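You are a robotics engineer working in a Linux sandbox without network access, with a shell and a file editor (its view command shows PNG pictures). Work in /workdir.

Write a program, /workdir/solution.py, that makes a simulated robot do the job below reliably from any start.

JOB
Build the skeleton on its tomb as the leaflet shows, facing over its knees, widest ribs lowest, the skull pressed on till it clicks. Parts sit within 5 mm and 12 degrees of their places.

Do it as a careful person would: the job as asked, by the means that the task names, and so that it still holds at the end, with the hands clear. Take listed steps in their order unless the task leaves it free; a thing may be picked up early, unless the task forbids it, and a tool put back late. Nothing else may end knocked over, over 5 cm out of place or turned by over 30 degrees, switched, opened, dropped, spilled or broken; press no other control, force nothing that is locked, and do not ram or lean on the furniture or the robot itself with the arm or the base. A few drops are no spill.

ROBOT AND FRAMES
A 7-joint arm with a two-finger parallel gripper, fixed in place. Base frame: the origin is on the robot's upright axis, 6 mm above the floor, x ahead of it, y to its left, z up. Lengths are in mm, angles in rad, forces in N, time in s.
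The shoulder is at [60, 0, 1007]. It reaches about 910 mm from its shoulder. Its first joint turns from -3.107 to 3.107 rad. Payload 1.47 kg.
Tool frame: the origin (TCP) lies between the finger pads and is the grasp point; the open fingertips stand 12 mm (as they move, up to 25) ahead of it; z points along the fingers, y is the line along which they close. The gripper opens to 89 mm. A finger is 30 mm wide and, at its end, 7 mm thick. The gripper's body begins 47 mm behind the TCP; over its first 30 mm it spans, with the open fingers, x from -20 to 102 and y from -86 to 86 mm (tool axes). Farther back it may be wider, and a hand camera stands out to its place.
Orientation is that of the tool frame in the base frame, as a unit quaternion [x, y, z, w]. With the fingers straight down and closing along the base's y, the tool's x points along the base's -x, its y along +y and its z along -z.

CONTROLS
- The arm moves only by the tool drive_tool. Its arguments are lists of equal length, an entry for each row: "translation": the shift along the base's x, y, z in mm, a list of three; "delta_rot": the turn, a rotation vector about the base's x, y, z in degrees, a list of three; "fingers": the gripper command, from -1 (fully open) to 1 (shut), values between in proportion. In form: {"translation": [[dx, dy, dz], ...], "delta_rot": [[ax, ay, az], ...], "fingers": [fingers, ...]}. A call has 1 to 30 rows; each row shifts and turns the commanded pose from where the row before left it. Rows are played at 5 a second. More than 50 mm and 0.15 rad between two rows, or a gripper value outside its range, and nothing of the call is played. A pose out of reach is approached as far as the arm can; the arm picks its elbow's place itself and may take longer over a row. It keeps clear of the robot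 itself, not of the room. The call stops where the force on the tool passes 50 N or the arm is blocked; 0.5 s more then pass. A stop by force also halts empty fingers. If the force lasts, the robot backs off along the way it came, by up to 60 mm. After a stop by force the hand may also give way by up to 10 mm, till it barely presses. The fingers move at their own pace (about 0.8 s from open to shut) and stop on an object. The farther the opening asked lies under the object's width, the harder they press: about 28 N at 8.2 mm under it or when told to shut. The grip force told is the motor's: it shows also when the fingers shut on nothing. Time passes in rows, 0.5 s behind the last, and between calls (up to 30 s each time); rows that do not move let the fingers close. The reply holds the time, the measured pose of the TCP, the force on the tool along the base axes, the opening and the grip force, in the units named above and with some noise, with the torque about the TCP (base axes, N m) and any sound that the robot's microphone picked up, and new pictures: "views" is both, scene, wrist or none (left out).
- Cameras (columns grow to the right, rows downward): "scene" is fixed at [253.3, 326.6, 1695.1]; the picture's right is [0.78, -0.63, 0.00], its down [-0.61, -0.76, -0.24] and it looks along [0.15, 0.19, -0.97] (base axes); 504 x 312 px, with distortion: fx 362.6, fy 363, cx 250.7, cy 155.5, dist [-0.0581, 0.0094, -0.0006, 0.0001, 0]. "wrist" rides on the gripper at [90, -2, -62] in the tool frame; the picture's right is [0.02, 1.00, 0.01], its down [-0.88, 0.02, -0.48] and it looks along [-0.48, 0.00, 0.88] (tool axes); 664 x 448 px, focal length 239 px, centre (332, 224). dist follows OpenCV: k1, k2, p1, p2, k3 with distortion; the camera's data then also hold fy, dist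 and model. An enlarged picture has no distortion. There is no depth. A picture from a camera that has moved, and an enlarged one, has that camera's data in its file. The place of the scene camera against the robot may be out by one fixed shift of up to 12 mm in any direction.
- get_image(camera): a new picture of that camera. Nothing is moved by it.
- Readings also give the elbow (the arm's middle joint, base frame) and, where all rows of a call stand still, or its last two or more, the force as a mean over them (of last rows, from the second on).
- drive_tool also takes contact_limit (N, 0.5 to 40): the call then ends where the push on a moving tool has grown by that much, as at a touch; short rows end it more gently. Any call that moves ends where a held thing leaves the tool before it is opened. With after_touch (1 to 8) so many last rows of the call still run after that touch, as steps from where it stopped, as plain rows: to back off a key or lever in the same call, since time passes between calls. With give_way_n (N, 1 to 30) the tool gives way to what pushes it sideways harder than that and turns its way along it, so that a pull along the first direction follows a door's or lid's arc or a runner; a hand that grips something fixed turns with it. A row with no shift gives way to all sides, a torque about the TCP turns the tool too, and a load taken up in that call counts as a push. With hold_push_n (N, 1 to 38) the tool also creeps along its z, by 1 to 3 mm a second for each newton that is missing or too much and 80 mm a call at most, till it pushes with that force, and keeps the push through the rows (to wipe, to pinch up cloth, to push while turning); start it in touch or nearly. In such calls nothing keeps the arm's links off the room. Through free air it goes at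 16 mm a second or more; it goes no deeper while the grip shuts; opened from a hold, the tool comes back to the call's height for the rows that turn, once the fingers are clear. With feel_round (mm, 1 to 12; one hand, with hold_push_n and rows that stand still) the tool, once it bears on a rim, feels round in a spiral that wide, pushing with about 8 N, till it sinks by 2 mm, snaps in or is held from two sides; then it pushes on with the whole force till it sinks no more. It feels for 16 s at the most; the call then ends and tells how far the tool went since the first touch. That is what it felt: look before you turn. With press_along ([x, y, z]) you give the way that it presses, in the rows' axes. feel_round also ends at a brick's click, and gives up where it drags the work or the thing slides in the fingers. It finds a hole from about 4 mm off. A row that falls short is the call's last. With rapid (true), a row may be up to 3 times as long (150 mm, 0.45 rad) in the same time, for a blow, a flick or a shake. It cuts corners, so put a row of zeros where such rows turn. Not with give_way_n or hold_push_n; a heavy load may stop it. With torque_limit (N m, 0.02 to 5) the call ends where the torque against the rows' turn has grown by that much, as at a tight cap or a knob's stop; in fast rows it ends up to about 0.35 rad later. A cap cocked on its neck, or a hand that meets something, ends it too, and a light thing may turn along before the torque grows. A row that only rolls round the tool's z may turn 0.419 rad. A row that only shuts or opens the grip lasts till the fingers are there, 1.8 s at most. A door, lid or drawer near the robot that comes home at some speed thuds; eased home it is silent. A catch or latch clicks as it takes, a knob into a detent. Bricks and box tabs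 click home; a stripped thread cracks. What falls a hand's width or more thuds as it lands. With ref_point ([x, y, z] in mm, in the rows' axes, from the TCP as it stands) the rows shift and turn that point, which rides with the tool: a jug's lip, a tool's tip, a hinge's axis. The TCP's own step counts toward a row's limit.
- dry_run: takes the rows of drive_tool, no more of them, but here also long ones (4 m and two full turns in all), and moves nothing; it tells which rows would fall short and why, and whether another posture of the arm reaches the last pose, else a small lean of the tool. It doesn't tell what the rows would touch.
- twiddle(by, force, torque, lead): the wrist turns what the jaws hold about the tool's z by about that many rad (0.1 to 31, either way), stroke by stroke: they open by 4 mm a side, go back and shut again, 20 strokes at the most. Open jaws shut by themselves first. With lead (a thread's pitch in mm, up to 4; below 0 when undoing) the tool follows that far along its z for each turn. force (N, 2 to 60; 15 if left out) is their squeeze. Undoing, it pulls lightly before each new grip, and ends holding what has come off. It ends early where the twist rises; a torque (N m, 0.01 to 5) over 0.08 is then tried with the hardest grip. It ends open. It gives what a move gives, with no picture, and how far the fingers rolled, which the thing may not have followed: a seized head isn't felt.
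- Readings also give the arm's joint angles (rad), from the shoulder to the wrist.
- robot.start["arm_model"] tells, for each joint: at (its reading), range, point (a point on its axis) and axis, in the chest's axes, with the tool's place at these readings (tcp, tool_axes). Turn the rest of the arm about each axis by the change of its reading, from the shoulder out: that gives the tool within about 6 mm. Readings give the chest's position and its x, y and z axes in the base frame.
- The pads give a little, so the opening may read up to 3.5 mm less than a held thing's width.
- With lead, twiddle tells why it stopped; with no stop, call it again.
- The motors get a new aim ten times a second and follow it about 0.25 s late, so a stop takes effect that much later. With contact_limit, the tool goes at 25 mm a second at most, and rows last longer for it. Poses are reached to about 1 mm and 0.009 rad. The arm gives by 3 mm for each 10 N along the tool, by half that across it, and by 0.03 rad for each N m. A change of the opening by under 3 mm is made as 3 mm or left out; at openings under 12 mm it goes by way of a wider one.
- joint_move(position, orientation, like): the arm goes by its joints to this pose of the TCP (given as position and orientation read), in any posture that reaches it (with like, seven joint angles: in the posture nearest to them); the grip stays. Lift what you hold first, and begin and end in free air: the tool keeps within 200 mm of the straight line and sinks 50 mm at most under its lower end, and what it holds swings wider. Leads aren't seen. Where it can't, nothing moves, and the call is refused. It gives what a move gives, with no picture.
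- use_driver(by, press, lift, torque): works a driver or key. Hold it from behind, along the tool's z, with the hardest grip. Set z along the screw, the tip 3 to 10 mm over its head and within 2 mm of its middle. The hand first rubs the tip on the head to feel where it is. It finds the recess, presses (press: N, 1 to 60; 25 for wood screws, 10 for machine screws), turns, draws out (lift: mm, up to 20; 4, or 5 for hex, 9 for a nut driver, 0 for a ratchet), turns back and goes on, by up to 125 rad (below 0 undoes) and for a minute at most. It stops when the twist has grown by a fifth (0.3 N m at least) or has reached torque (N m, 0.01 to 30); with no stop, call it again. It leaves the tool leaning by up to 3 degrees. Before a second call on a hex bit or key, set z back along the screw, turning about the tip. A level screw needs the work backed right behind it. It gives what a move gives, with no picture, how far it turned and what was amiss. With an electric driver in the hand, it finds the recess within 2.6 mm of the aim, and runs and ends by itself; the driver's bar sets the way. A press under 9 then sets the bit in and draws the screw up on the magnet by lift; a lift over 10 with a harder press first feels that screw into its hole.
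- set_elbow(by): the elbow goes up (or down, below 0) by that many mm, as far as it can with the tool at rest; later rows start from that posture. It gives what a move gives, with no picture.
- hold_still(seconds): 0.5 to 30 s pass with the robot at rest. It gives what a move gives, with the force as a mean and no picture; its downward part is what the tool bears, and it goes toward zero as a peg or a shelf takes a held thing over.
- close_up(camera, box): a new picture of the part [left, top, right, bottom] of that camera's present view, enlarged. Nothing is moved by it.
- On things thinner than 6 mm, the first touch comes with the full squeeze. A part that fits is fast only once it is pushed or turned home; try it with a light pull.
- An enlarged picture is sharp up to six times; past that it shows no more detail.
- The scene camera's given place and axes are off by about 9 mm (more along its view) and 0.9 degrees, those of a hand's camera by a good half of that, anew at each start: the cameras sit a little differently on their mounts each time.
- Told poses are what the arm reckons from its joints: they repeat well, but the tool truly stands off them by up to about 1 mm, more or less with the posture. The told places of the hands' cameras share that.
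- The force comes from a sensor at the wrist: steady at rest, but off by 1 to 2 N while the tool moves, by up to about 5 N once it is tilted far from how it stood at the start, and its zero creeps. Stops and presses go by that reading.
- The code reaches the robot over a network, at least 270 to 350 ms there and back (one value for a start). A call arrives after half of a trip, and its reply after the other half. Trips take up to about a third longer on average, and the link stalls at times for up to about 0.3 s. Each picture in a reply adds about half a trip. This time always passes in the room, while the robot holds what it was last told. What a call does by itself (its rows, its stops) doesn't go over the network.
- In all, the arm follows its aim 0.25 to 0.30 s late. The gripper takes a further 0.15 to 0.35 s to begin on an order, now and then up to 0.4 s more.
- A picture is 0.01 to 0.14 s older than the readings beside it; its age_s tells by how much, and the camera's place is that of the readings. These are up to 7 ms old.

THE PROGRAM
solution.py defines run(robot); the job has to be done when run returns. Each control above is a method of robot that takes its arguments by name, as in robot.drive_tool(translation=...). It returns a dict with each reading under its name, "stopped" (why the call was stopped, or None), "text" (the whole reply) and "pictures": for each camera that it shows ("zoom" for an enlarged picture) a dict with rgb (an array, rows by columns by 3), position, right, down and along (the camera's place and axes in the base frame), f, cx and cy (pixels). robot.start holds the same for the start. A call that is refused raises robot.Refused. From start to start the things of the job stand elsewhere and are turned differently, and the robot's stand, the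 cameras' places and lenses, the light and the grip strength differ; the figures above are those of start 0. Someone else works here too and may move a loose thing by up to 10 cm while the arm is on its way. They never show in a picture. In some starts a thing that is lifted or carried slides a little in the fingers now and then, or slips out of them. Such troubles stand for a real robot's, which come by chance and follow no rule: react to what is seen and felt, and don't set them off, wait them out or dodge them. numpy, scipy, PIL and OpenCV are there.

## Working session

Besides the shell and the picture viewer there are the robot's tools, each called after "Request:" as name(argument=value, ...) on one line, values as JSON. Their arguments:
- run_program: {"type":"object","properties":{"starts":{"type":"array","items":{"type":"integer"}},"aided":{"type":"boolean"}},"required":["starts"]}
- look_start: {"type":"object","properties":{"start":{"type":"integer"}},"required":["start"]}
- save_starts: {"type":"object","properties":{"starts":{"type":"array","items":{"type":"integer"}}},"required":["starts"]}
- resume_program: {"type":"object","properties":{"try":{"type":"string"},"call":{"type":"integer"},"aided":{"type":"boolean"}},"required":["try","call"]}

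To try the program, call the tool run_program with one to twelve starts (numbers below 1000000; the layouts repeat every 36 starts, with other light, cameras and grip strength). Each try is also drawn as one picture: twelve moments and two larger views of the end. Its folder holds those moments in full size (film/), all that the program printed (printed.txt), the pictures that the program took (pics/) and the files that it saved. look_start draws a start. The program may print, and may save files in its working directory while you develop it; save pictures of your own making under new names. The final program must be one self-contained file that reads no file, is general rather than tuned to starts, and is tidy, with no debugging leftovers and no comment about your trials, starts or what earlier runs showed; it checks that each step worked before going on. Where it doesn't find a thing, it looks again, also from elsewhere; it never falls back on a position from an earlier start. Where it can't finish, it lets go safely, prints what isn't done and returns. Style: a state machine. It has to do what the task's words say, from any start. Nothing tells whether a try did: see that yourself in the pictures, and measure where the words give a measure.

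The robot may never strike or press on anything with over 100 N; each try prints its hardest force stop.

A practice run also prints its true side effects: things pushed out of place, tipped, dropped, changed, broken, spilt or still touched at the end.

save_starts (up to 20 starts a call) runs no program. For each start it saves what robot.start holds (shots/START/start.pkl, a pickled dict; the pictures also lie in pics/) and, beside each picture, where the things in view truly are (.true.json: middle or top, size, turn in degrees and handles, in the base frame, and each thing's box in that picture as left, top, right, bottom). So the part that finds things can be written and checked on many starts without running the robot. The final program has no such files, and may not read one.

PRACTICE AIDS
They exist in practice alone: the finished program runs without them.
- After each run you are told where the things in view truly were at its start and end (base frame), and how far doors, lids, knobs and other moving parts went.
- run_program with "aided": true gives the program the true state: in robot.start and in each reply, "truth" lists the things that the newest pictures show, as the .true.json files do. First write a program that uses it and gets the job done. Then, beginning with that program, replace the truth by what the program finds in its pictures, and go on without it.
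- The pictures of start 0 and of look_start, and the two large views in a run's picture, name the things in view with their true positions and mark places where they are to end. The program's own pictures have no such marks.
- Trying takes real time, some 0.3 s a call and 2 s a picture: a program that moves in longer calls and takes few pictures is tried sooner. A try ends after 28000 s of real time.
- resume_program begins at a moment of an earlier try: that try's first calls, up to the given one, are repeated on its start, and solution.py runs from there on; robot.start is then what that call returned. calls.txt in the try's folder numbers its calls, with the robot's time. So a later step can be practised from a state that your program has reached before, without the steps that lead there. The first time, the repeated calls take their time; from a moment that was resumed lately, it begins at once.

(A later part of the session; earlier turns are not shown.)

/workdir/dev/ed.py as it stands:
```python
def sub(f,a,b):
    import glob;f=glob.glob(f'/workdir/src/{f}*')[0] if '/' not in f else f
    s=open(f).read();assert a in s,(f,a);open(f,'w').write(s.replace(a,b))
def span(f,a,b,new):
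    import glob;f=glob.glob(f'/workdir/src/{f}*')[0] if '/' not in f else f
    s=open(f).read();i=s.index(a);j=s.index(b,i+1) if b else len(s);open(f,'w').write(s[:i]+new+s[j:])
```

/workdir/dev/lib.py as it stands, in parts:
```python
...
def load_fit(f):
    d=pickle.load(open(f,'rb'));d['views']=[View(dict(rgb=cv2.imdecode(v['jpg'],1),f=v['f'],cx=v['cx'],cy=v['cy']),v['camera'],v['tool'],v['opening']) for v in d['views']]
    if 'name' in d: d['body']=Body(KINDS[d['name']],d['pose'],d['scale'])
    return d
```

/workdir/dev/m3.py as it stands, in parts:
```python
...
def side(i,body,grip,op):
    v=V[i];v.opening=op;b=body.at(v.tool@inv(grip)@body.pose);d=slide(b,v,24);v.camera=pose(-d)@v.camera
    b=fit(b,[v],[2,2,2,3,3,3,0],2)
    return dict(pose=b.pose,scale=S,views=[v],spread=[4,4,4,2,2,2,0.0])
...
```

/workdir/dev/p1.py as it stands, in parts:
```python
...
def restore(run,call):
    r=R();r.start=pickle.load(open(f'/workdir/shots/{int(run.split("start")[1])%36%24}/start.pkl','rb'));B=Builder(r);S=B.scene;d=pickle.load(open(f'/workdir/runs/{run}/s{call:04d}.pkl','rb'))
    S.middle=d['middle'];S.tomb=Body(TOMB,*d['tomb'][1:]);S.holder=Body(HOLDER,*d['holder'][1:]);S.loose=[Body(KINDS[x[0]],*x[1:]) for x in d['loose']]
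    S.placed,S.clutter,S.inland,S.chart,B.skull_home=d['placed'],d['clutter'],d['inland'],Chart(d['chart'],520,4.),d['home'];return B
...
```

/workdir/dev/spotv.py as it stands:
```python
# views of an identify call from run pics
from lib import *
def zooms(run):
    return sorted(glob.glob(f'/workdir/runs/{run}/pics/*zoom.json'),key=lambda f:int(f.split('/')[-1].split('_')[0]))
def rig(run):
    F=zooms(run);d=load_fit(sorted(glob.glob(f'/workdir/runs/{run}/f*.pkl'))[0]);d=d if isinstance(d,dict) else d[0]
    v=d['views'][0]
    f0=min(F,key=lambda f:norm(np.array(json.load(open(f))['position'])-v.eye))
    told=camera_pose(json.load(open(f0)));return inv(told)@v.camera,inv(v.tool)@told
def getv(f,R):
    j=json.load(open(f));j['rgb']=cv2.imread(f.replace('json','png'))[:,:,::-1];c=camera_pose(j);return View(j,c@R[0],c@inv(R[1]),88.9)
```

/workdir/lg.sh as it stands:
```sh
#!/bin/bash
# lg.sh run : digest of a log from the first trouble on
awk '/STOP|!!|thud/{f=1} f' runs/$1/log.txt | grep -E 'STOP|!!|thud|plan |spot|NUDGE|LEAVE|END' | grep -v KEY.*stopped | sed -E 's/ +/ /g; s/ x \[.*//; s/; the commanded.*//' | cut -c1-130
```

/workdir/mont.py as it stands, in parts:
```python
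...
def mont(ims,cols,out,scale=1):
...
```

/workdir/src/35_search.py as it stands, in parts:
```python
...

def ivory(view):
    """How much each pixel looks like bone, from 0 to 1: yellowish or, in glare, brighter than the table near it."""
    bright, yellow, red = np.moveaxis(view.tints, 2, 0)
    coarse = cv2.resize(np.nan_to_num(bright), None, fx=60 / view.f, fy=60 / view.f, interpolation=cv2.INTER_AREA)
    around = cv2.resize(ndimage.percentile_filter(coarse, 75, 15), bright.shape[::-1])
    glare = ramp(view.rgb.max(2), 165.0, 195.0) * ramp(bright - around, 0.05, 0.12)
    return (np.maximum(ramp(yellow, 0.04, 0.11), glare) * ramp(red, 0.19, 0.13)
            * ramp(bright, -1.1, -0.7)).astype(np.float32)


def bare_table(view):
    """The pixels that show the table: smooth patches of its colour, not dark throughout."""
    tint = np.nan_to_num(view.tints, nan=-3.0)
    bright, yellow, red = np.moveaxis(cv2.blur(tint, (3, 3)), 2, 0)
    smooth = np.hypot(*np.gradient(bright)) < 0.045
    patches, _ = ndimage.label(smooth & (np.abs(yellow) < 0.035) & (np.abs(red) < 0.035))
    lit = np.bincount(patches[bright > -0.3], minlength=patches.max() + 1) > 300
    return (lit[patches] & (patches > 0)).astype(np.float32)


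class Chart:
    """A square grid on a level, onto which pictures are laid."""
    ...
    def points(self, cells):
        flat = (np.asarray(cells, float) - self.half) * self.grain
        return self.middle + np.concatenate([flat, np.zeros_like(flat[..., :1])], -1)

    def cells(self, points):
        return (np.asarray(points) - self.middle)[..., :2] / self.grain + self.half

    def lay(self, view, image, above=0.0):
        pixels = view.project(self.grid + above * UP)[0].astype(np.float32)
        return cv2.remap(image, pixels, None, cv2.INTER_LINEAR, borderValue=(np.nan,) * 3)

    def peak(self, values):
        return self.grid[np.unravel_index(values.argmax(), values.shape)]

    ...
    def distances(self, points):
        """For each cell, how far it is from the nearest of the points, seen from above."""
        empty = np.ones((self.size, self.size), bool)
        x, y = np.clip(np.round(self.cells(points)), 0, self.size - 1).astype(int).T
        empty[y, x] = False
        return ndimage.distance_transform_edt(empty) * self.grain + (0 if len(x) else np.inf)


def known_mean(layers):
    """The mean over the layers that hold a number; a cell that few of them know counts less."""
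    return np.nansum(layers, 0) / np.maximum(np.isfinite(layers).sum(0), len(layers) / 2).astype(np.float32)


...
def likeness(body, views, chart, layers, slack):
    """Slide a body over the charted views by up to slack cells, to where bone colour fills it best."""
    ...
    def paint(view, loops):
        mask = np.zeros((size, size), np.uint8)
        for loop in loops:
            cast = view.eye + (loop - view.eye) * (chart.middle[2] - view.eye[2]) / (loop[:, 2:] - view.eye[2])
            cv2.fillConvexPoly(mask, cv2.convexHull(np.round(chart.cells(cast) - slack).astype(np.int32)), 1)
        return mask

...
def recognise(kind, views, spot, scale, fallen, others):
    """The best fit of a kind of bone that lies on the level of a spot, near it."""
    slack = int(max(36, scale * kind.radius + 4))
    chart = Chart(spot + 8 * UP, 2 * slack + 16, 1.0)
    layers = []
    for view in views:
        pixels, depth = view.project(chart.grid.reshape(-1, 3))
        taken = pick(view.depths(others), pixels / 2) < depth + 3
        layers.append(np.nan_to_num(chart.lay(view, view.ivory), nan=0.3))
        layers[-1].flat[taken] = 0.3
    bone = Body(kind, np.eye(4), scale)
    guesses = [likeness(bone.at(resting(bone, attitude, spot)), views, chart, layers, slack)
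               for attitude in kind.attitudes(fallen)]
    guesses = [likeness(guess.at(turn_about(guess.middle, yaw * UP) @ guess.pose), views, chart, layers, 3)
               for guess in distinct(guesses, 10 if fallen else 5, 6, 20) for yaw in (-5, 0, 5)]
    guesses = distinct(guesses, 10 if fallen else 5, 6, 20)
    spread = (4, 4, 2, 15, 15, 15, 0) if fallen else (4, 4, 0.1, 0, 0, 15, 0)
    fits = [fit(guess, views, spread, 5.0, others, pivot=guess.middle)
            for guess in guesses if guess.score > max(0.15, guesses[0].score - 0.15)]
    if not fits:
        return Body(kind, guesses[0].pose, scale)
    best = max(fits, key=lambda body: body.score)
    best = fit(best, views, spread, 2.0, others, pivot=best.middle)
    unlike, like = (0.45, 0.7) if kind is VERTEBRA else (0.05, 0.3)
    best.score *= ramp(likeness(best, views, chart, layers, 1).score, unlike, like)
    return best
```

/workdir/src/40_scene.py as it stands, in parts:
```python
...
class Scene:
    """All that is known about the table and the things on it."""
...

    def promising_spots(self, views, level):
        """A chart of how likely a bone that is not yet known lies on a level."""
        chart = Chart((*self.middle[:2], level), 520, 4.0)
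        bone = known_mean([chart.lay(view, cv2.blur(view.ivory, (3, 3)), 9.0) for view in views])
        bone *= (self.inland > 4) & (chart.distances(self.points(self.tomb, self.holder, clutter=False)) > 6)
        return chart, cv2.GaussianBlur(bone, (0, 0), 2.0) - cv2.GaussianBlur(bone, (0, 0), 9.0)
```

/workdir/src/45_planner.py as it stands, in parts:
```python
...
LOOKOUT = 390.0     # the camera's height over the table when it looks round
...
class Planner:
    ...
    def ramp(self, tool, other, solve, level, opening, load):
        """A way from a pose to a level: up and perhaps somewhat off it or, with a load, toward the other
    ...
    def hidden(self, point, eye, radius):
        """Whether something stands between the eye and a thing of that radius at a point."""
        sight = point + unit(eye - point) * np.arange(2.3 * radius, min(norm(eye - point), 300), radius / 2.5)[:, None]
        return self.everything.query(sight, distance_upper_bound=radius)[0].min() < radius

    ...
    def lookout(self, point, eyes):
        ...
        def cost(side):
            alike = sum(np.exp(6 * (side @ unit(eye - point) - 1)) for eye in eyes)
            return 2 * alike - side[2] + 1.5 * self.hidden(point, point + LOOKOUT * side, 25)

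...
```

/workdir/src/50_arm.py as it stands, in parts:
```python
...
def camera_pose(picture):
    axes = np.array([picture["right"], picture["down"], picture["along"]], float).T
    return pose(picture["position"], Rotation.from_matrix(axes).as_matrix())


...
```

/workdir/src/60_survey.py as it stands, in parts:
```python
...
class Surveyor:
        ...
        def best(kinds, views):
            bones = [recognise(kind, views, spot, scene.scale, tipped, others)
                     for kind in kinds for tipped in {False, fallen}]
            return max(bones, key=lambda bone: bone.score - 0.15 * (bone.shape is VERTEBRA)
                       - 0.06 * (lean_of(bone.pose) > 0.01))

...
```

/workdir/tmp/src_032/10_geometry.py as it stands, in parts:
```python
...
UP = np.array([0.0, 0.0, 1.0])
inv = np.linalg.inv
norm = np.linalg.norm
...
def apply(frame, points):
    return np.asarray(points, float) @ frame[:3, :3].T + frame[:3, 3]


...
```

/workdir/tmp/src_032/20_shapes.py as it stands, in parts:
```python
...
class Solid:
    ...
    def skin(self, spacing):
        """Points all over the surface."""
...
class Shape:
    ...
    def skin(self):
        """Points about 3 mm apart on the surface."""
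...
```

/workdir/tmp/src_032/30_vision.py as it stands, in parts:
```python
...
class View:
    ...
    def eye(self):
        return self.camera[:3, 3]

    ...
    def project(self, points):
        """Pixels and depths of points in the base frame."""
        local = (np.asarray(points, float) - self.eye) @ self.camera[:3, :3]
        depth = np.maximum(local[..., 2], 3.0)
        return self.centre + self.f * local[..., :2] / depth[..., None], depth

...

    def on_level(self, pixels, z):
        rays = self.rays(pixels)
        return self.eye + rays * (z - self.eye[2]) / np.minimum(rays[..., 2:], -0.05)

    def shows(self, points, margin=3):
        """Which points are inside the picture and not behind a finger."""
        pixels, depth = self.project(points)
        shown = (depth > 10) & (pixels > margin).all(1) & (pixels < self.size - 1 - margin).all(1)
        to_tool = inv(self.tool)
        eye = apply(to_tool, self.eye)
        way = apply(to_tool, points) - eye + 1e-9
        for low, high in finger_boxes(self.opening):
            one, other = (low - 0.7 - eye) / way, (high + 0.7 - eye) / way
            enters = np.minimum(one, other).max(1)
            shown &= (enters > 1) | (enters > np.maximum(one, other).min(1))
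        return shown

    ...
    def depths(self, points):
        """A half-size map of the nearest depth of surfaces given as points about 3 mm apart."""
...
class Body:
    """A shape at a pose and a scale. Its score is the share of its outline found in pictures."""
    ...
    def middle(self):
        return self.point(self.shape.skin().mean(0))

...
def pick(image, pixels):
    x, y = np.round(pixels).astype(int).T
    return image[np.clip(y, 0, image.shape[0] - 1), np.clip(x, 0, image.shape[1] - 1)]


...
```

```bash
cd /workdir && ./lg.sh 032_start47 | head -32; cp -r src tmp/src_033; cd dev; cat > e1.py <<'E'
from ed import *
sub('35_search','''    def peak(self''','''    def lay_ivory(self, view, others, above=0.0):
        """The colour of bone in each cell; not a number where the other things' points hide the cell."""
        pixels, depth = view.project(self.grid.reshape(-1, 3) + above * UP)
        layer = self.lay(view, view.ivory, above)
        layer.flat[pick(view.depths(others), pixels / 2) < depth + 3] = np.nan
        return layer

    def peak(self''')
span('35_search','''    layers = []
    for view in views:
        pixels, depth = view.project(chart''','    bone = Body(kind, np.eye(4)','''    visible = [chart.lay_ivory(view, others) for view in views]
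    layers = np.nan_to_num(visible, nan=0.3)
''')
sub('35_search','''    best.score *= ramp(likeness(best, views, chart, layers, 1).score, unlike, like)
''','''    shown = np.mean([np.isfinite(pick(layer, chart.cells(view.cast(best.skin(), chart.middle[2]))))
                     for view, layer in zip(views, visible)])
    best.score *= ramp(likeness(best, views, chart, layers, 1).score / max(shown, 0.5), unlike, like)
''')
sub('35_search','''            cast = view.eye + (loop - view.eye) * (chart.middle[2] - view.eye[2]) / (loop[:, 2:] - view.eye[2])
            cv2.fillConvexPoly(mask, cv2.convexHull(np.round(chart.cells(cast) - slack).astype(np.int32)), 1)
''','''            cells = chart.cells(view.cast(loop, chart.middle[2]))
            cv2.fillConvexPoly(mask, cv2.convexHull(np.round(cells - slack).astype(np.int32)), 1)
''')
span('30_vision','    def on_level(','    def shows(','''    def cast(self, points, level):
        """Where the lines of sight to the points meet a level."""
        return self.eye + (points - self.eye) * (level - self.eye[2]) / (points[:, 2:] - self.eye[2])

''')
sub('40_scene','''        bone = known_mean([chart.lay(view, cv2.blur(view.ivory, (3, 3)), 9.0) for view in views])
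        bone *= (self.inland > 4) & (chart.distances(self.points(self.tomb, self.holder, clutter=False)) > 6)
''','''        bone = known_mean([chart.lay_ivory(view, self.points(clutter=False), 10.0) for view in views])
        bone *= self.inland > 4
''')
sub('45_planner','''            return 2 * alike - side[2] + 1.5 * self.hidden(point, point + LOOKOUT * side, 25)''','''            return 2 * alike - side[2] + 1.5 * sum(self.hidden(point, point + LOOKOUT * side, size) for size in (8, 25))''')
E
grep -n "on_level" ../src/*; python3 e1.py; cat > t_p.py <<'E'
from p1 import *
import re
def old(S,views,level):
    chart = Chart((*S.middle[:2], level), 520, 4.0)
    bone = known_mean([chart.lay(view, cv2.blur(view.ivory, (3, 3)), 9.0) for view in views])
    bone *= (S.inland > 4) & (chart.distances(S.points(S.tomb, S.holder, clutter=False)) > 6)
    return chart, cv2.GaussianBlur(bone, (0, 0), 2.0) - cv2.GaussianBlur(bone, (0, 0), 9.0)
ims=[]
for run,c,r,true in (('032_start36',524,3,(331,516)),('032_start36',354,2,(336,538)),('032_start43',279,2,(358,425)),('032_start40',591,3,(635,482))):
    B=restore(run,c);S=B.scene;S.loose=[b for b in S.loose if norm(b.middle[:2]-true)>30];V=load_fit(f'../runs/{run}/round{r}.pkl')['views']
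    for f in (old,Scene.promising_spots):
      for lv in (0,70*S.scale):
        ch,p=f(S,V,S.table+lv);ims.append(cv2.cvtColor(np.clip(p[::-1]*700,0,255).astype(np.uint8),8)[30:-30,30:-30]);o=[]
        for k in range(7):
            s=ch.peak(p);o.append(f'{p.max():.2f}'+'*'*int(norm(s[:2]-true)<40));p[ch.distances([s])<30]=0
        print(run,f.__name__[:3],int(lv),*o)
mont(ims,8,'../tmp/m.png',.9)
E
python3 t_p.py
```

```text
 STOP stopped in row 3: the held thing left the tool
 !! Setback('the bone has slipped out')
 spot [146.9 462. 738.7] pelvis 0.61 [132.8 458.2 750.8] yaw 176 lean 92
 spot [338.9 298. 738.7] wide rib ring 0.79 [325.1 328.8 739.6] yaw -20 lean 0
 spot [554.9 286. 738.7] vertebra 0.00 [519.9 300.9 738.8] yaw 65 lean 0
 spot [630.9 582. 738.7] vertebra 0.00 [664.8 542.9 738.8] yaw 10 lean 0
 spot [162.9 666. 738.7] vertebra 0.00 [158.2 660.4 738.8] yaw 50 lean 0
 spot [650.9 502. 738.7] vertebra 0.00 [684.8 540.9 738.9] yaw 44 lean 0
 spot [430.9 550. 738.7] vertebra 0.00 [461.8 525. 738.8] yaw 0 lean 0
 spot [470.9 618. 738.7] vertebra 0.00 [432.3 649.1 738.7] yaw -8 lean 0
 spot [554.9 566. 738.7] vertebra 0.00 [534.8 577.9 738.8] yaw 15 lean 0
 spot [550.9 642. 811.7] vertebra 0.00 [552.7 637.4 811.9] yaw 50 lean 0
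 spot [458.9 694. 811.7] vertebra 0.00 [489.8 655.3 811.8] yaw 86 lean 0
 spot [706.9 342. 811.7] vertebra 0.00 [692.9 302.9 811.7] yaw 50 lean 0
 spot [198.9 610. 811.7] vertebra 0.00 [204.8 649. 811.7] yaw -5 lean 0
 spot [338.9 458. 811.7] vertebra 0.00 [321.9 480.9 811.7] yaw 35 lean 0
 plan pelvis w 58.1 mid [ 9. 0. 13.1] lean 27/29 sw 0.0/0.0 aside 23 to None cost 6.60
[698s c422] LEAVE step 2
 spot [198.9 466. 738.7] pelvis 0.82 [189.7 468.1 739.5] yaw 40 lean 0
 spot [342.9 302. 738.7] wide rib ring 0.88 [325.4 328.8 739.7] yaw -20 lean 0
 spot [366.9 406. 738.7] vertebra 0.00 [372.9 368.9 738.8] yaw 45 lean 0
 spot [390.9 362. 738.7] vertebra 0.00 [369.9 325.9 738.8] yaw 35 lean 0
 spot [158.9 670. 738.7] vertebra 0.00 [158. 662.5 738.7] yaw 37 lean 0
 spot [326.9 638. 738.7] vertebra 0.00 [364.8 598.9 738.8] yaw 15 lean 0
 spot [434.9 390. 738.7] vertebra 0.00 [472.8 412. 738.8] yaw -5 lean 0
 spot [146.9 698. 738.7] vertebra 0.00 [146. 667.9 738.8] yaw 13 lean 0
 spot [302.9 682. 738.7] vertebra 0.00 [289.8 648.9 738.8] yaw 10 lean 0
 spot [302.9 514. 811.7] vertebra 0.00 [291.1 518. 811.7] yaw 1 lean 0
 spot [754.9 390. 811.7] vertebra 0.00 [782.8 415.9 811.7] yaw 5 lean 0
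 spot [670.9 306. 811.7] vertebra 0.00 [671.9 267.9 811.7] yaw 45 lean 0
 spot [598.9 322. 811.7] vertebra 0.00 [624. 334.9 811.7] yaw 80 lean 0
 spot [390.9 590. 811.7] vertebra 0.00 [427.9 575.5 811.5] yaw 79 lean 0
../src/30_vision.py:42:    def on_level(self, pixels, z):
032_start36 old 0 0.68 0.60 0.38 0.38 0.33 0.31 0.28
032_start36 old 67 0.64 0.37 0.34 0.33 0.33 0.28 0.28
032_start36 pro 0 0.68 0.60 0.42 0.42 0.36* 0.34 0.31
032_start36 pro 67 0.58 0.38 0.35 0.33 0.33 0.32 0.29
032_start36 old 0 0.68 0.55 0.55 0.53 0.39 0.38 0.37
032_start36 old 67 0.52 0.32 0.32 0.31 0.31 0.29 0.29
032_start36 pro 0 0.68 0.59 0.57 0.53 0.42 0.39 0.35
032_start36 pro 67 0.51 0.36 0.32 0.32 0.32 0.32 0.31
032_start43 old 0 0.71 0.58 0.49* 0.46 0.41 0.41 0.40
032_start43 old 74 0.39 0.32 0.30 0.30 0.30 0.29 0.29
032_start43 pro 0 0.71 0.64 0.61* 0.58 0.47 0.46 0.41
032_start43 pro 74 0.37 0.32 0.31 0.30 0.30 0.29 0.29
032_start40 old 0 0.58 0.58 0.51 0.46 0.43* 0.41 0.41
032_start40 old 73 0.40 0.36 0.36 0.36 0.35 0.34 0.34
032_start40 pro 0 0.61 0.59 0.54* 0.52 0.52* 0.50 0.45
032_start40 pro 73 0.40 0.37 0.36 0.36 0.36 0.35 0.34
```

View /workdir/tmp/m.png

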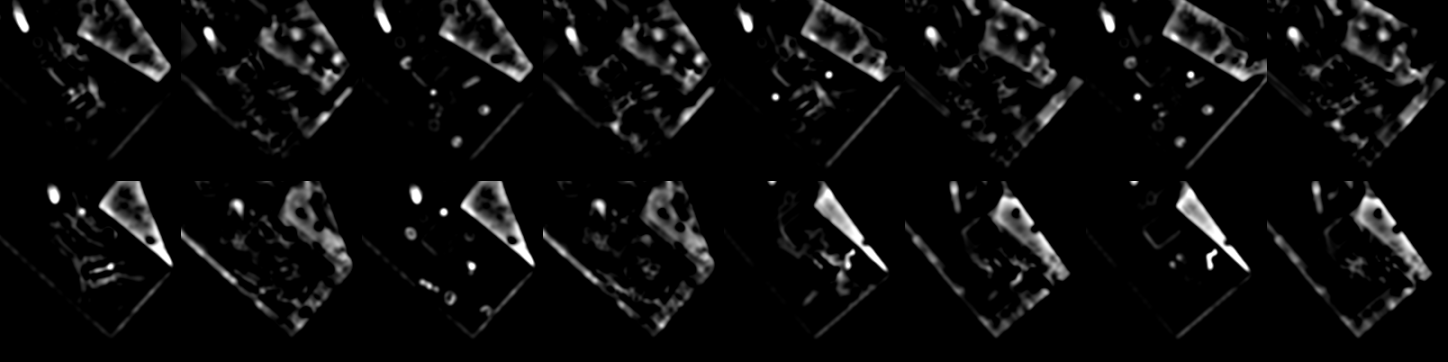

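```bash
cd /workdir && ./lg.sh 032_start47 | sed -n 33,100p | grep -v " 0.00 "; cat tmp/a.txt tmp/b.txt
```

```text
 plan pelvis w 21.5 mid [-5. 0. 16.4] lean 40/40 sw 0.0/0.0 aside 45 to 2 cost 1.92
 STOP stopped in row 1: the held thing left the tool
 !! Setback('the bone has slipped out')
 spot [226.9 446. 738.7] pelvis 0.85 [216.6 447.5 739.1] yaw 15 lean 0
 plan pelvis w 21.5 mid [-9. 0. 11.1] lean 55/55 sw 0.0/0.0 aside 42 to 2 cost 2.71
 plan vertebra w 21.4 mid [-9. 0. 19.9] lean 40/40 sw 0.0/0.0 aside 24 to 3 cost 2.64
 !! Setback('no vertebra is found')
 spot [298.9 318. 738.7] wide rib ring 0.88 [325.5 328.5 739.3] yaw -21 lean 0
 spot [262.9 526. 738.7] vertebra 0.65 [248.6 561. 739.1] yaw -34 lean 0
 plan vertebra w 21.5 mid [-9. 0. 19.7] lean 35/35 sw 0.0/0.0 aside 22 to 4 cost 2.73
 plan wide rib ring w 48.4 mid [-9. 0. 17.] lean 25/25 sw 0.0/0.0 aside 46 to 5 cost 2.77
 STOP stopped in row 5: the held thing left the tool
 !! Setback('the bone has slipped out')
 spot [258.9 402. 738.7] wide rib ring 0.92 [287.5 399.1 739.3] yaw -53 lean 0
 plan wide rib ring w 48.4 mid [-9. 0. 16.6] lean 20/20 sw 0.0/0.0 aside 42 to 5 cost 2.98
 plan middle rib ring w 45.3 mid [ 0. 0. 17.8] lean 10/10 sw 0.0/0.0 aside 34 to 6 cost 2.90
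 plan narrow rib ring w 38.9 mid [ 0. 0. 17.2] lean 5/5 sw 0.0/0.0 aside 16 to 7 cost 2.02
 plan shoulder bone w 18.2 mid [ 0. 0. 20.6] lean 10/10 sw 0.7/0.0 aside 50 to 8 cost 3.26
 STOP stopped in row 8: the held thing left the tool
 KEY c1174 heard : thud
 !! Setback('the bone has slipped out')
 spot [590.9 478. 738.7] shoulder bone 0.87 [590.9 480.5 739.2] yaw 129 lean 0
 plan shoulder bone w 18.2 mid [ 0. 0. 19.3] lean 5/5 sw 0.0/0.0 aside 50 to 8 cost 2.18
 plan skull w 41.7 mid [ 5. 0. 12.7] lean 10/10 sw 0.0/0.7 aside 33 to 9 cost 1.68
 plan arm w 10.6 mid [ 0. 0. 13.9] lean 2/5 sw 0.0/0.0 aside 15 to 10 cost 1.76
 plan arm w 10.6 mid [ 0. 0. 10.9] lean 3/1 sw 0.0/0.0 aside 15 to 11 cost 0.70
END 2361s calls 1397 cpu 180
ver 20 / 20 10: D66@0(11s) ok0/0 28s | 14: D120@20(11s) ok45/45 26s
verS 19 / 20 0: A15/41>34 ok35/35 | 1: D96@0(23s) A5/51>34 ok25/25 31s | 2: A15/41>34 ok30/30 | 3: P120@62(15s) A25/31>34 ok35/35 25s | 4: A15/41>34 ok35/35 | 5: A25/31>34 ok30/30 | 6: P96@20 A0/56>34 ok15/15 | 7: A25/31>34^ ok30/30 | 9: P120@20 A5/51>34 ok20/20 16s | 10: A0/56>34 ok30/30 | 11: A5/61>34^ ok25/25 | 12: A10/46>34 ok35/35 | 13: P120@20(13s) A15/41>34 ok30/30 20s | 14: A13/57>34 ok30/30 | 15: P24@20(12s) D72@20 A5/51>34 ok30/30 30s | 16: A15/41>34 ok30/30 | 17: NOWAY 25s | 18: A0/56>34^ ok25/25 | 19: A5/51>34 ok15/15 | 20: A10/46>34 ok35/35
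rib 19 / 19 
sho 19 / 19 0: A0/56>34^ ok0/0 | 2: A0/56>34^ ok0/0 | 3: A0/56>34^ ok5/5 | 6: A5/56>34^ ok5/5 | 10: D84@0 A0/56>34^ ok5/5 | 13: A15/57>34^ ok0/0 | 21: A0/56>34^ ok5/5
arm 19 / 19 0: A0/0 ok30/61 | 2: A31/31 H30/61 ok0/1 | 3: D72@0 H30/61 ok15/15 | 4: D120@0 A0/0 ok30/61 | 5: A0/0 H35/56 ok0/0 | 6: D120@40(12s) D120@0 ok40/51 21s | 7: D120@0 ok40/52 | 12: A26/26 H35/56 ok0/1 | 13: H35/56 ok0/1 | 14: H60/32 ok30/29 18s | 15: H35/56 ok10/10 | 16: H40/51 ok0/1 | 18: A36/36 H35/56 ok5/5 | 21: D78@0(18s) A0/0 H40/51 ok0/1 20s
pel 22 / 22 1: D90@0 A0/56>34 ok45/45 | 2: D84@0 D36@0 D120@40 D42@0 A5/56>124^ ok60/30 47s | 3: A20/58>124^ ok50/40 | 6: A20/36>34 ok50/50 | 7: A0/56>124^ A25/31>34 ok30/30 24s | 8: D90@0 A0/56>124^ A25/31>34 ok40/40 18s | 9: D42@0 A5/51>34 ok35/35 | 10: D78@20 D42@20 D114@0(13s) A5/61>34 ok35/35 36s | 12: A10/46>34 ok45/45 | 14: D114@0 A5/56>124^ A5/51>34 ok35/35 | 15: A15/41>34 ok40/40 | 16: D30@0 A0/56>124^ A25/31>34 ok35/35 20s | 17: A5/61>34 ok35/35 | 19: D66@0 A0/56>124^ A10/46>34 ok40/40 64s | 21: A15/41>34 ok35/35
sku 19 / 19 0: A17/56>19 ok0/0 | 2: A31/50>0 ok0/0 | 6: A18/41>19 ok0/0 | 7: A15/60>0 ok0/0 | 10: A12/51>19 ok0/0 | 12: A11/54>19^ ok15/15 | 14: P24@0(10s) A27/27>75 ok32/60 18s | 16: A10/46>19 ok10/10 | 21: A24/60>0 ok5/5
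```

```bash
cd /workdir/dev; cat > e1.py <<'E'
from ed import *
span('40_scene','    def promising_spots','', '''    def promising_spots(self, views, level):
        """A chart of how likely a bone that is not yet known lies on a level: the table or the tops of the boxes."""
        chart = Chart((*self.middle[:2], level), 520, 4.0)
        bone = known_mean([chart.lay_ivory(view, self.points(clutter=False), 10.0) for view in views])
        bone *= chart.distances(self.points(self.tomb, self.holder, *self.placed, clutter=False)) > 6
        promise = cv2.GaussianBlur(bone, (0, 0), 2.0) - cv2.GaussianBlur(bone, (0, 0), 9.0)
        promise[chart.distances(self.clutter[self.clutter[:, 2] > self.table + 70]) < 50] *= 0.35
        boxes = chart.distances(np.r_[self.tomb.skin(), self.holder.skin()]) < 15
        return chart, promise * (boxes if level > self.table else self.inland > 4)


''')
E
python3 e1.py; ls ../runs/032_start47/s*pkl | tr '\n' ' '; sed -i "s/('032_start36',354,2,(336,538))/('032_start47',415,2,(248,561))/" t_p.py; n=$(ls ../runs/032_start47/s0[34]*pkl | head -1 | sed -E 's/.*s0*([0-9]+).pkl/\1/'); sed -i "s/,415,2/,$n,2/" t_p.py; python3 t_p.py; grep spot ../runs/032_start47/log.txt | head -12
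```

```text
../runs/032_start47/s0119.pkl ../runs/032_start47/s0145.pkl ../runs/032_start47/s0171.pkl ../runs/032_start47/s0405.pkl ../runs/032_start47/s0640.pkl ../runs/032_start47/s0848.pkl ../runs/032_start47/s0877.pkl ../runs/032_start47/s0903.pkl ../runs/032_start47/s1004.pkl ../runs/032_start47/s1027.pkl ../runs/032_start47/s1092.pkl ../runs/032_start47/s1114.pkl ../runs/032_start47/s1136.pkl ../runs/032_start47/s1160.pkl ../runs/032_start47/s1236.pkl ../runs/032_start47/s1259.pkl ../runs/032_start47/s1285.pkl ../runs/032_start47/s1298.pkl ../runs/032_start47/s1324.pkl ../runs/032_start47/s1385.pkl 032_start36 old 0 0.68 0.60 0.38 0.38 0.33 0.31 0.28
032_start36 old 67 0.64 0.37 0.34 0.33 0.33 0.28 0.28
032_start36 pro 0 0.36* 0.24 0.21 0.19 0.15 0.15 0.14
032_start36 pro 67 0.19 0.17 0.14 0.12 0.11 0.09* 0.08
032_start47 old 0 0.71 0.50 0.45 0.31 0.31 0.31 0.30
032_start47 old 72 0.47 0.45 0.42 0.39 0.34 0.31 0.31
032_start47 pro 0 0.24 0.18 0.17 0.17 0.15* 0.11 0.11
032_start47 pro 72 0.48 0.39 0.27 0.27 0.22 0.17 0.12
032_start43 old 0 0.71 0.58 0.49* 0.46 0.41 0.41 0.40
032_start43 old 74 0.39 0.32 0.30 0.30 0.30 0.29 0.29
032_start43 pro 0 0.64 0.61* 0.25 0.21 0.19 0.16 0.15
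032_start43 pro 74 0.18 0.11 0.11 0.08 0.07 0.07 0.07
032_start40 old 0 0.58 0.58 0.51 0.46 0.43* 0.41 0.41
032_start40 old 73 0.40 0.36 0.36 0.36 0.35 0.34 0.34
032_start40 pro 0 0.53* 0.52* 0.43* 0.19 0.17 0.14 0.13
032_start40 pro 73 0.23 0.13 0.12 0.10 0.08 0.08 0.08
   spot [162.9 670.  738.7] pelvis 0.00 [166.9 667.1 738.8] yaw 140 lean 0
   spot [630.9 334.  738.7] narrow rib ring 0.88 [626.8 336.6 738.8] yaw 57 lean 0
   spot [526.9 302.  738.7] skull 0.92 [521.  299.9 739.3] yaw 157 lean 0
   spot [406.9 218.  738.7] vertebra 0.89 [406.7 219.2 738.8] yaw 85 lean 0
   spot [474.9 278.  738.7] middle rib ring 0.94 [477.5 280.5 738.9] yaw -97 lean 0
   spot [430.9 650.  738.7] pelvis 0.27 [429.  639.3 738.8] yaw 142 lean 0
   spot [438.9 506.  738.7] shoulder bone 0.97 [463.4 523.7 738.9] yaw 36 lean 0
   spot [178.9 422.  738.7] pelvis 0.97 [167.2 430.  738.8] yaw 163 lean 0
   spot [518.9 602.  738.7] wide rib ring 0.14 [550.8 632.7 738.8] yaw -26 lean 0
   spot [706.9 474.  738.7] wide rib ring 0.27 [722.3 517.3 738.8] yaw -43 lean 0
   spot [326.9 294.  738.7] wide rib ring 0.89 [325.6 328.7 738.9] yaw -20 lean 0
   spot [598.9 542.  738.7] vertebra 0.00 [619.3 545.3 738.8] yaw -28 lean 0
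```

View /workdir/tmp/m.png

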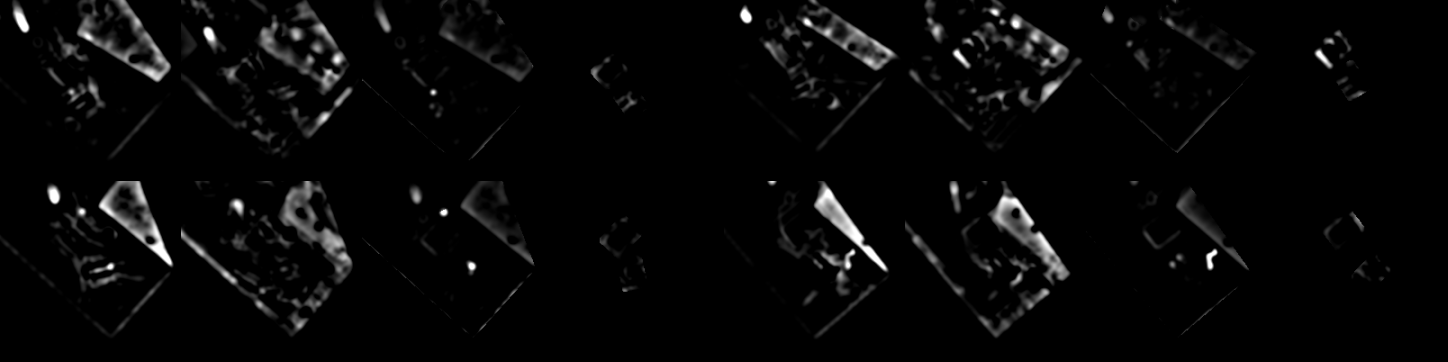

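```bash
cd /workdir/dev; cat > t_i.py <<'E'
from spotv import *
run='032_start47';V=load_fit(f'../runs/{run}/round2.pkl')['views'][0:8:3];R=rig(run)
Z=[]
for f in zooms(run):
    j=json.load(open(f));c=camera_pose(j);p=apply(inv(c),[248,561,745])
    if p[2]>280 and abs(p[0]/p[2]*j['f']+j['cx']-332)<150 and abs(p[1]/p[2]*j['f']+j['cy']-224)<150: Z.append(f)
V+=[getv(f,R) for f in Z[-3:]]
for v in V: print(v.project(np.array([[248,561,750.]]))[0], pick(v.tints,v.project(np.array([[255,561,750.]]))[0]))
I=[cv2.cvtColor((np.nan_to_num(v.ivory)*255).astype(np.uint8),8) for v in V];C=[v.rgb[:,:,::-1] for v in V]
mont(C[:3]+I[:3]+C[3:]+I[3:],3,'/workdir/tmp/m.png',0.65)
E
python3 t_i.py
```

```text
[[205.12 226.29]] [[ 0.29  0.03 -0.02]]
[[332.8  254.81]] [[ 0.32  0.01 -0.04]]
[[450.45 155.03]] [[ 0.23 -0.03 -0.05]]
[[439.57 226.63]] [[-0.1   0.52  0.17]]
[[439.3  235.11]] [[-0.1   0.51  0.18]]
[[295.28 216.33]] [[0.14 0.01 0.05]]
```

View /workdir/tmp/m.png

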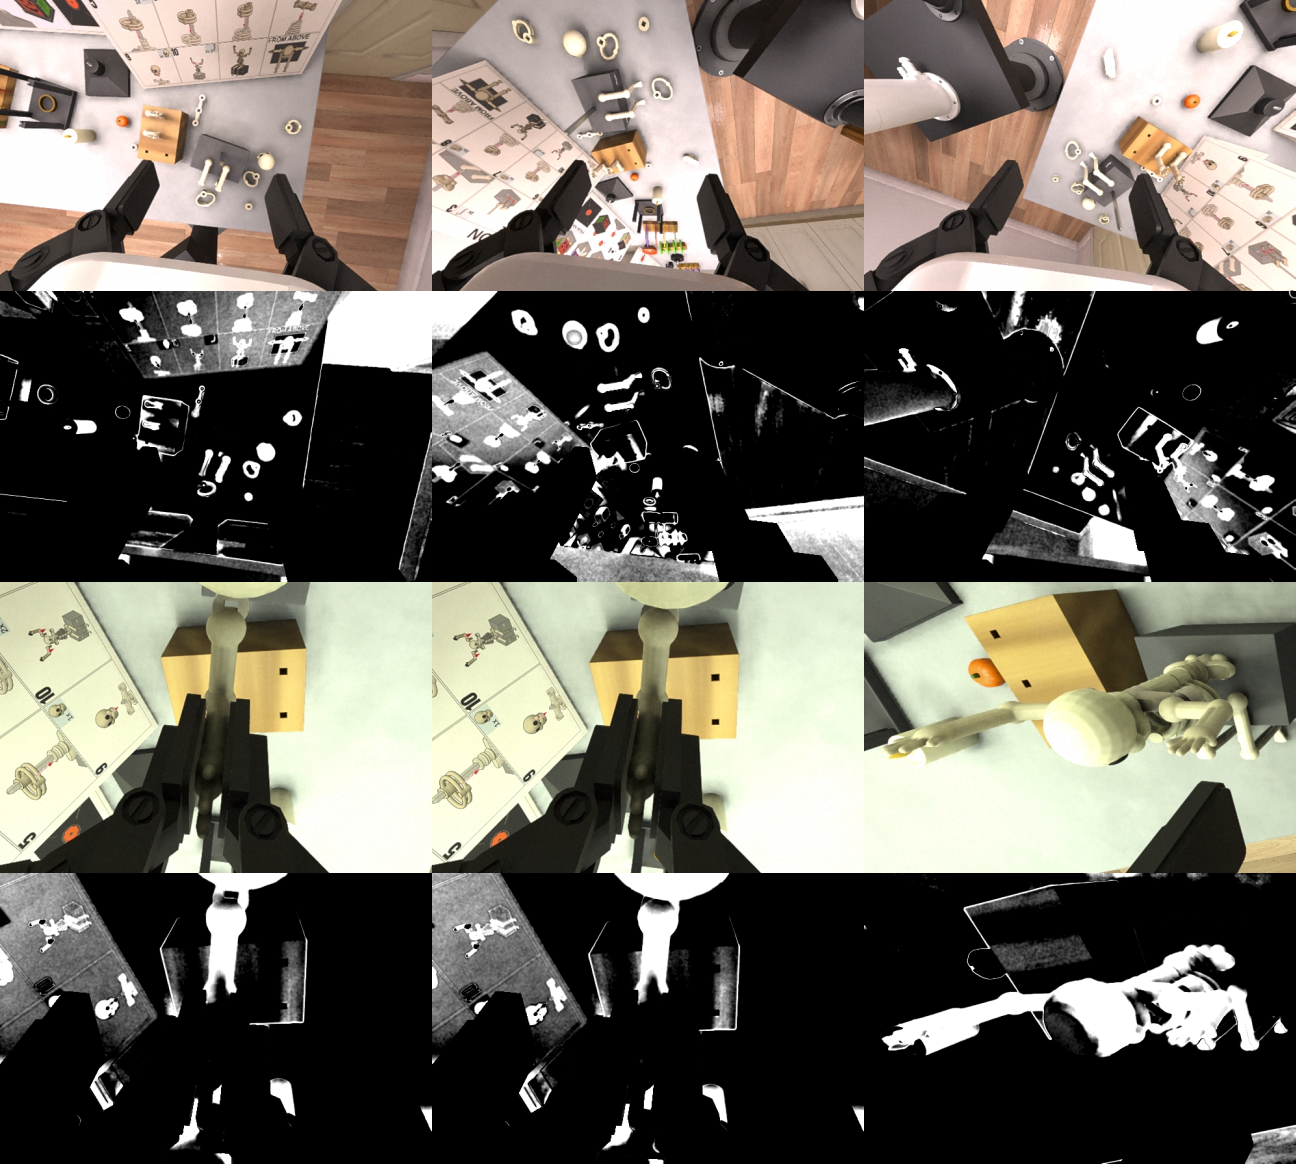

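```bash
cd /workdir/dev; cat > t_i.py <<'E'
from spotv import *
from p1 import restore
o=[]
for r in sorted(glob.glob('../runs/03[12]_*')):
    run=r.split('/')[-1];S=restore(run,int(sorted(glob.glob(r+'/s*.pkl'))[0][-8:-4])).scene;V=load_fit(r+'/round1.pkl')['views']
    m=(S.inland>8)&(S.chart.distances(S.points(clutter=False))<120)
    L=np.array([S.chart.lay(v,v.rgb.max(2).astype(np.float32))[m] for v in V]);o.append(f'{run[9:]}:{np.nanpercentile(L,97):.0f}/{np.nanmean(L>250)*100:.0f}')
print(*o)
run='032_start47';R=rig(run);V=[]
for P in ([262.9,526,750],[146.9,462,750]):
  Z=[]
  for f in zooms(run):
    j=json.load(open(f));c=camera_pose(j);p=apply(inv(c),P)
    if p[2]>280 and abs(p[0]/p[2]*j['f']+j['cx']-332)<25 and abs(p[1]/p[2]*j['f']+j['cy']-224)<25: Z.append(f)
  V+=[getv(f,R) for f in Z[:3]];print(Z)
I=[cv2.cvtColor((np.nan_to_num(v.ivory)*255).astype(np.uint8),8) for v in V];C=[v.rgb[:,:,::-1] for v in V]
mont(C[:3]+I[:3]+C[3:]+I[3:],3,'/workdir/tmp/m.png',0.6)
E
python3 t_i.py
```

```text
14:213/1 15:220/1 16:222/0 17:208/0 18:213/0 2:175/0 20:208/0 21:195/0 22:196/0 23:213/0 22:196/0 36:210/0 37:241/1 39:209/0 40:197/0 41:227/1 42:194/0 43:179/0 44:175/0 45:210/1 46:216/1 47:255/12
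['/workdir/runs/032_start47/pics/1061_zoom.json', '/workdir/runs/032_start47/pics/1066_zoom.json', '/workdir/runs/032_start47/pics/1071_zoom.json', '/workdir/runs/032_start47/pics/1471_zoom.json']
['/workdir/runs/032_start47/pics/268_zoom.json', '/workdir/runs/032_start47/pics/273_zoom.json', '/workdir/runs/032_start47/pics/279_zoom.json']
```

View /workdir/tmp/m.png

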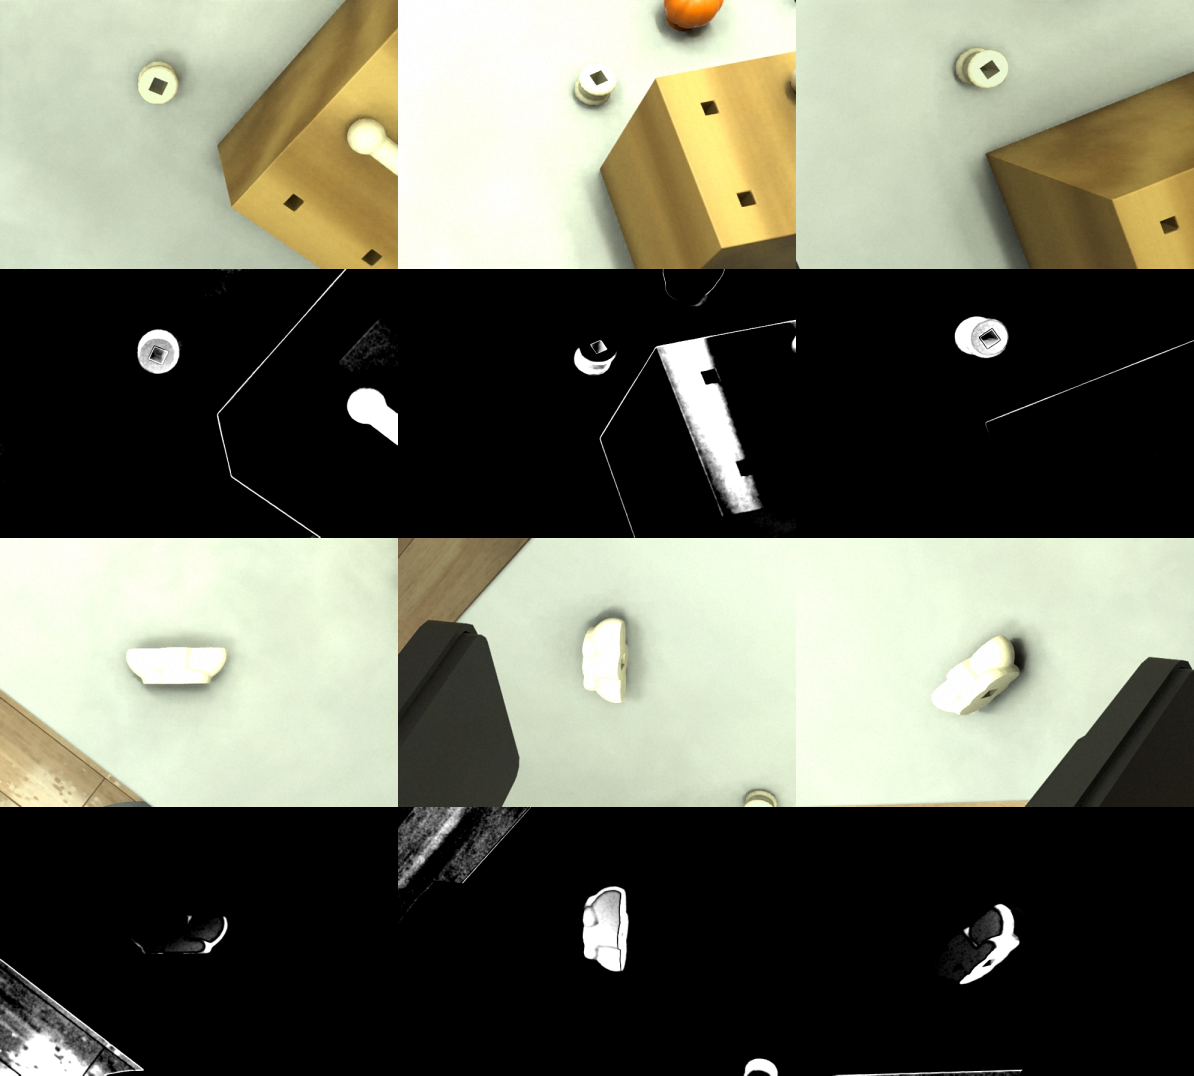

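```bash
cd /workdir/dev; cat > e1.py <<'E'
from ed import *
span('35_search','def ivory(view)','def bare_table','''def ivory(view):
    """How much each pixel looks like bone, from 0 to 1: yellowish or, in glare, brighter than the table
    near it or, where that is white as well, brighter than the shade round it."""
    bright, yellow, red = np.moveaxis(view.tints, 2, 0)

    def over(surround, f):
        coarse = cv2.resize(np.nan_to_num(bright), None, fx=f / view.f, fy=f / view.f, interpolation=cv2.INTER_AREA)
        return ramp(bright - cv2.resize(surround(coarse), bright.shape[::-1]), 0.05, 0.12)

    disc, light = cv2.getStructuringElement(cv2.MORPH_ELLIPSE, (13, 13)), view.rgb.max(2)
    glare = ramp(light, 165.0, 195.0) * over(lambda image: ndimage.percentile_filter(image, 75, 15), 60)
    white = ramp(light, 228.0, 245.0) * over(lambda image: cv2.morphologyEx(image, cv2.MORPH_OPEN, disc), 160)
    return (np.maximum.reduce([ramp(yellow, 0.04, 0.11), glare, white]) * ramp(red, 0.19, 0.13)
            * ramp(bright, -1.1, -0.7)).astype(np.float32)


''')
sub('40_scene','''        bone *= chart.distances(self.points(self.tomb, self.holder, *self.placed, clutter=False)) > 6
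''','''        bone *= chart.distances(self.points(self.tomb, self.holder, *self.placed, clutter=False)) > 6
        bone *= self.inland > 4
''')
sub('40_scene','''        boxes = chart.distances(np.r_[self.tomb.skin(), self.holder.skin()]) < 15
        return chart, promise * (boxes if level > self.table else self.inland > 4)
''','''        if level > self.table:
            promise[chart.distances(np.r_[self.tomb.skin(), self.holder.skin()]) > 15] = 0
        return chart, promise
''')
E
python3 e1.py; sed -i 's/^for r in sorted(glob.glob(.*/for r in []:/' t_i.py; python3 t_p.py | grep pro;  cp ../tmp/m.png ../tmp/m0.png; python3 t_i.py >/dev/null
```

```text
032_start36 pro 0 0.36* 0.29 0.24 0.22 0.21 0.21 0.21
032_start36 pro 67 0.19 0.17 0.14 0.12 0.11 0.09* 0.08
032_start47 pro 0 0.32* 0.26 0.22 0.18 0.18 0.17 0.11
032_start47 pro 72 0.47 0.38 0.28 0.27 0.22 0.19 0.17
032_start43 pro 0 0.64 0.61* 0.25 0.20 0.18 0.17 0.17
032_start43 pro 74 0.18 0.11 0.11 0.08 0.07 0.07 0.07
032_start40 pro 0 0.54* 0.52* 0.44* 0.21 0.21 0.19 0.18
032_start40 pro 73 0.23 0.13 0.12 0.10 0.08 0.08 0.08
```

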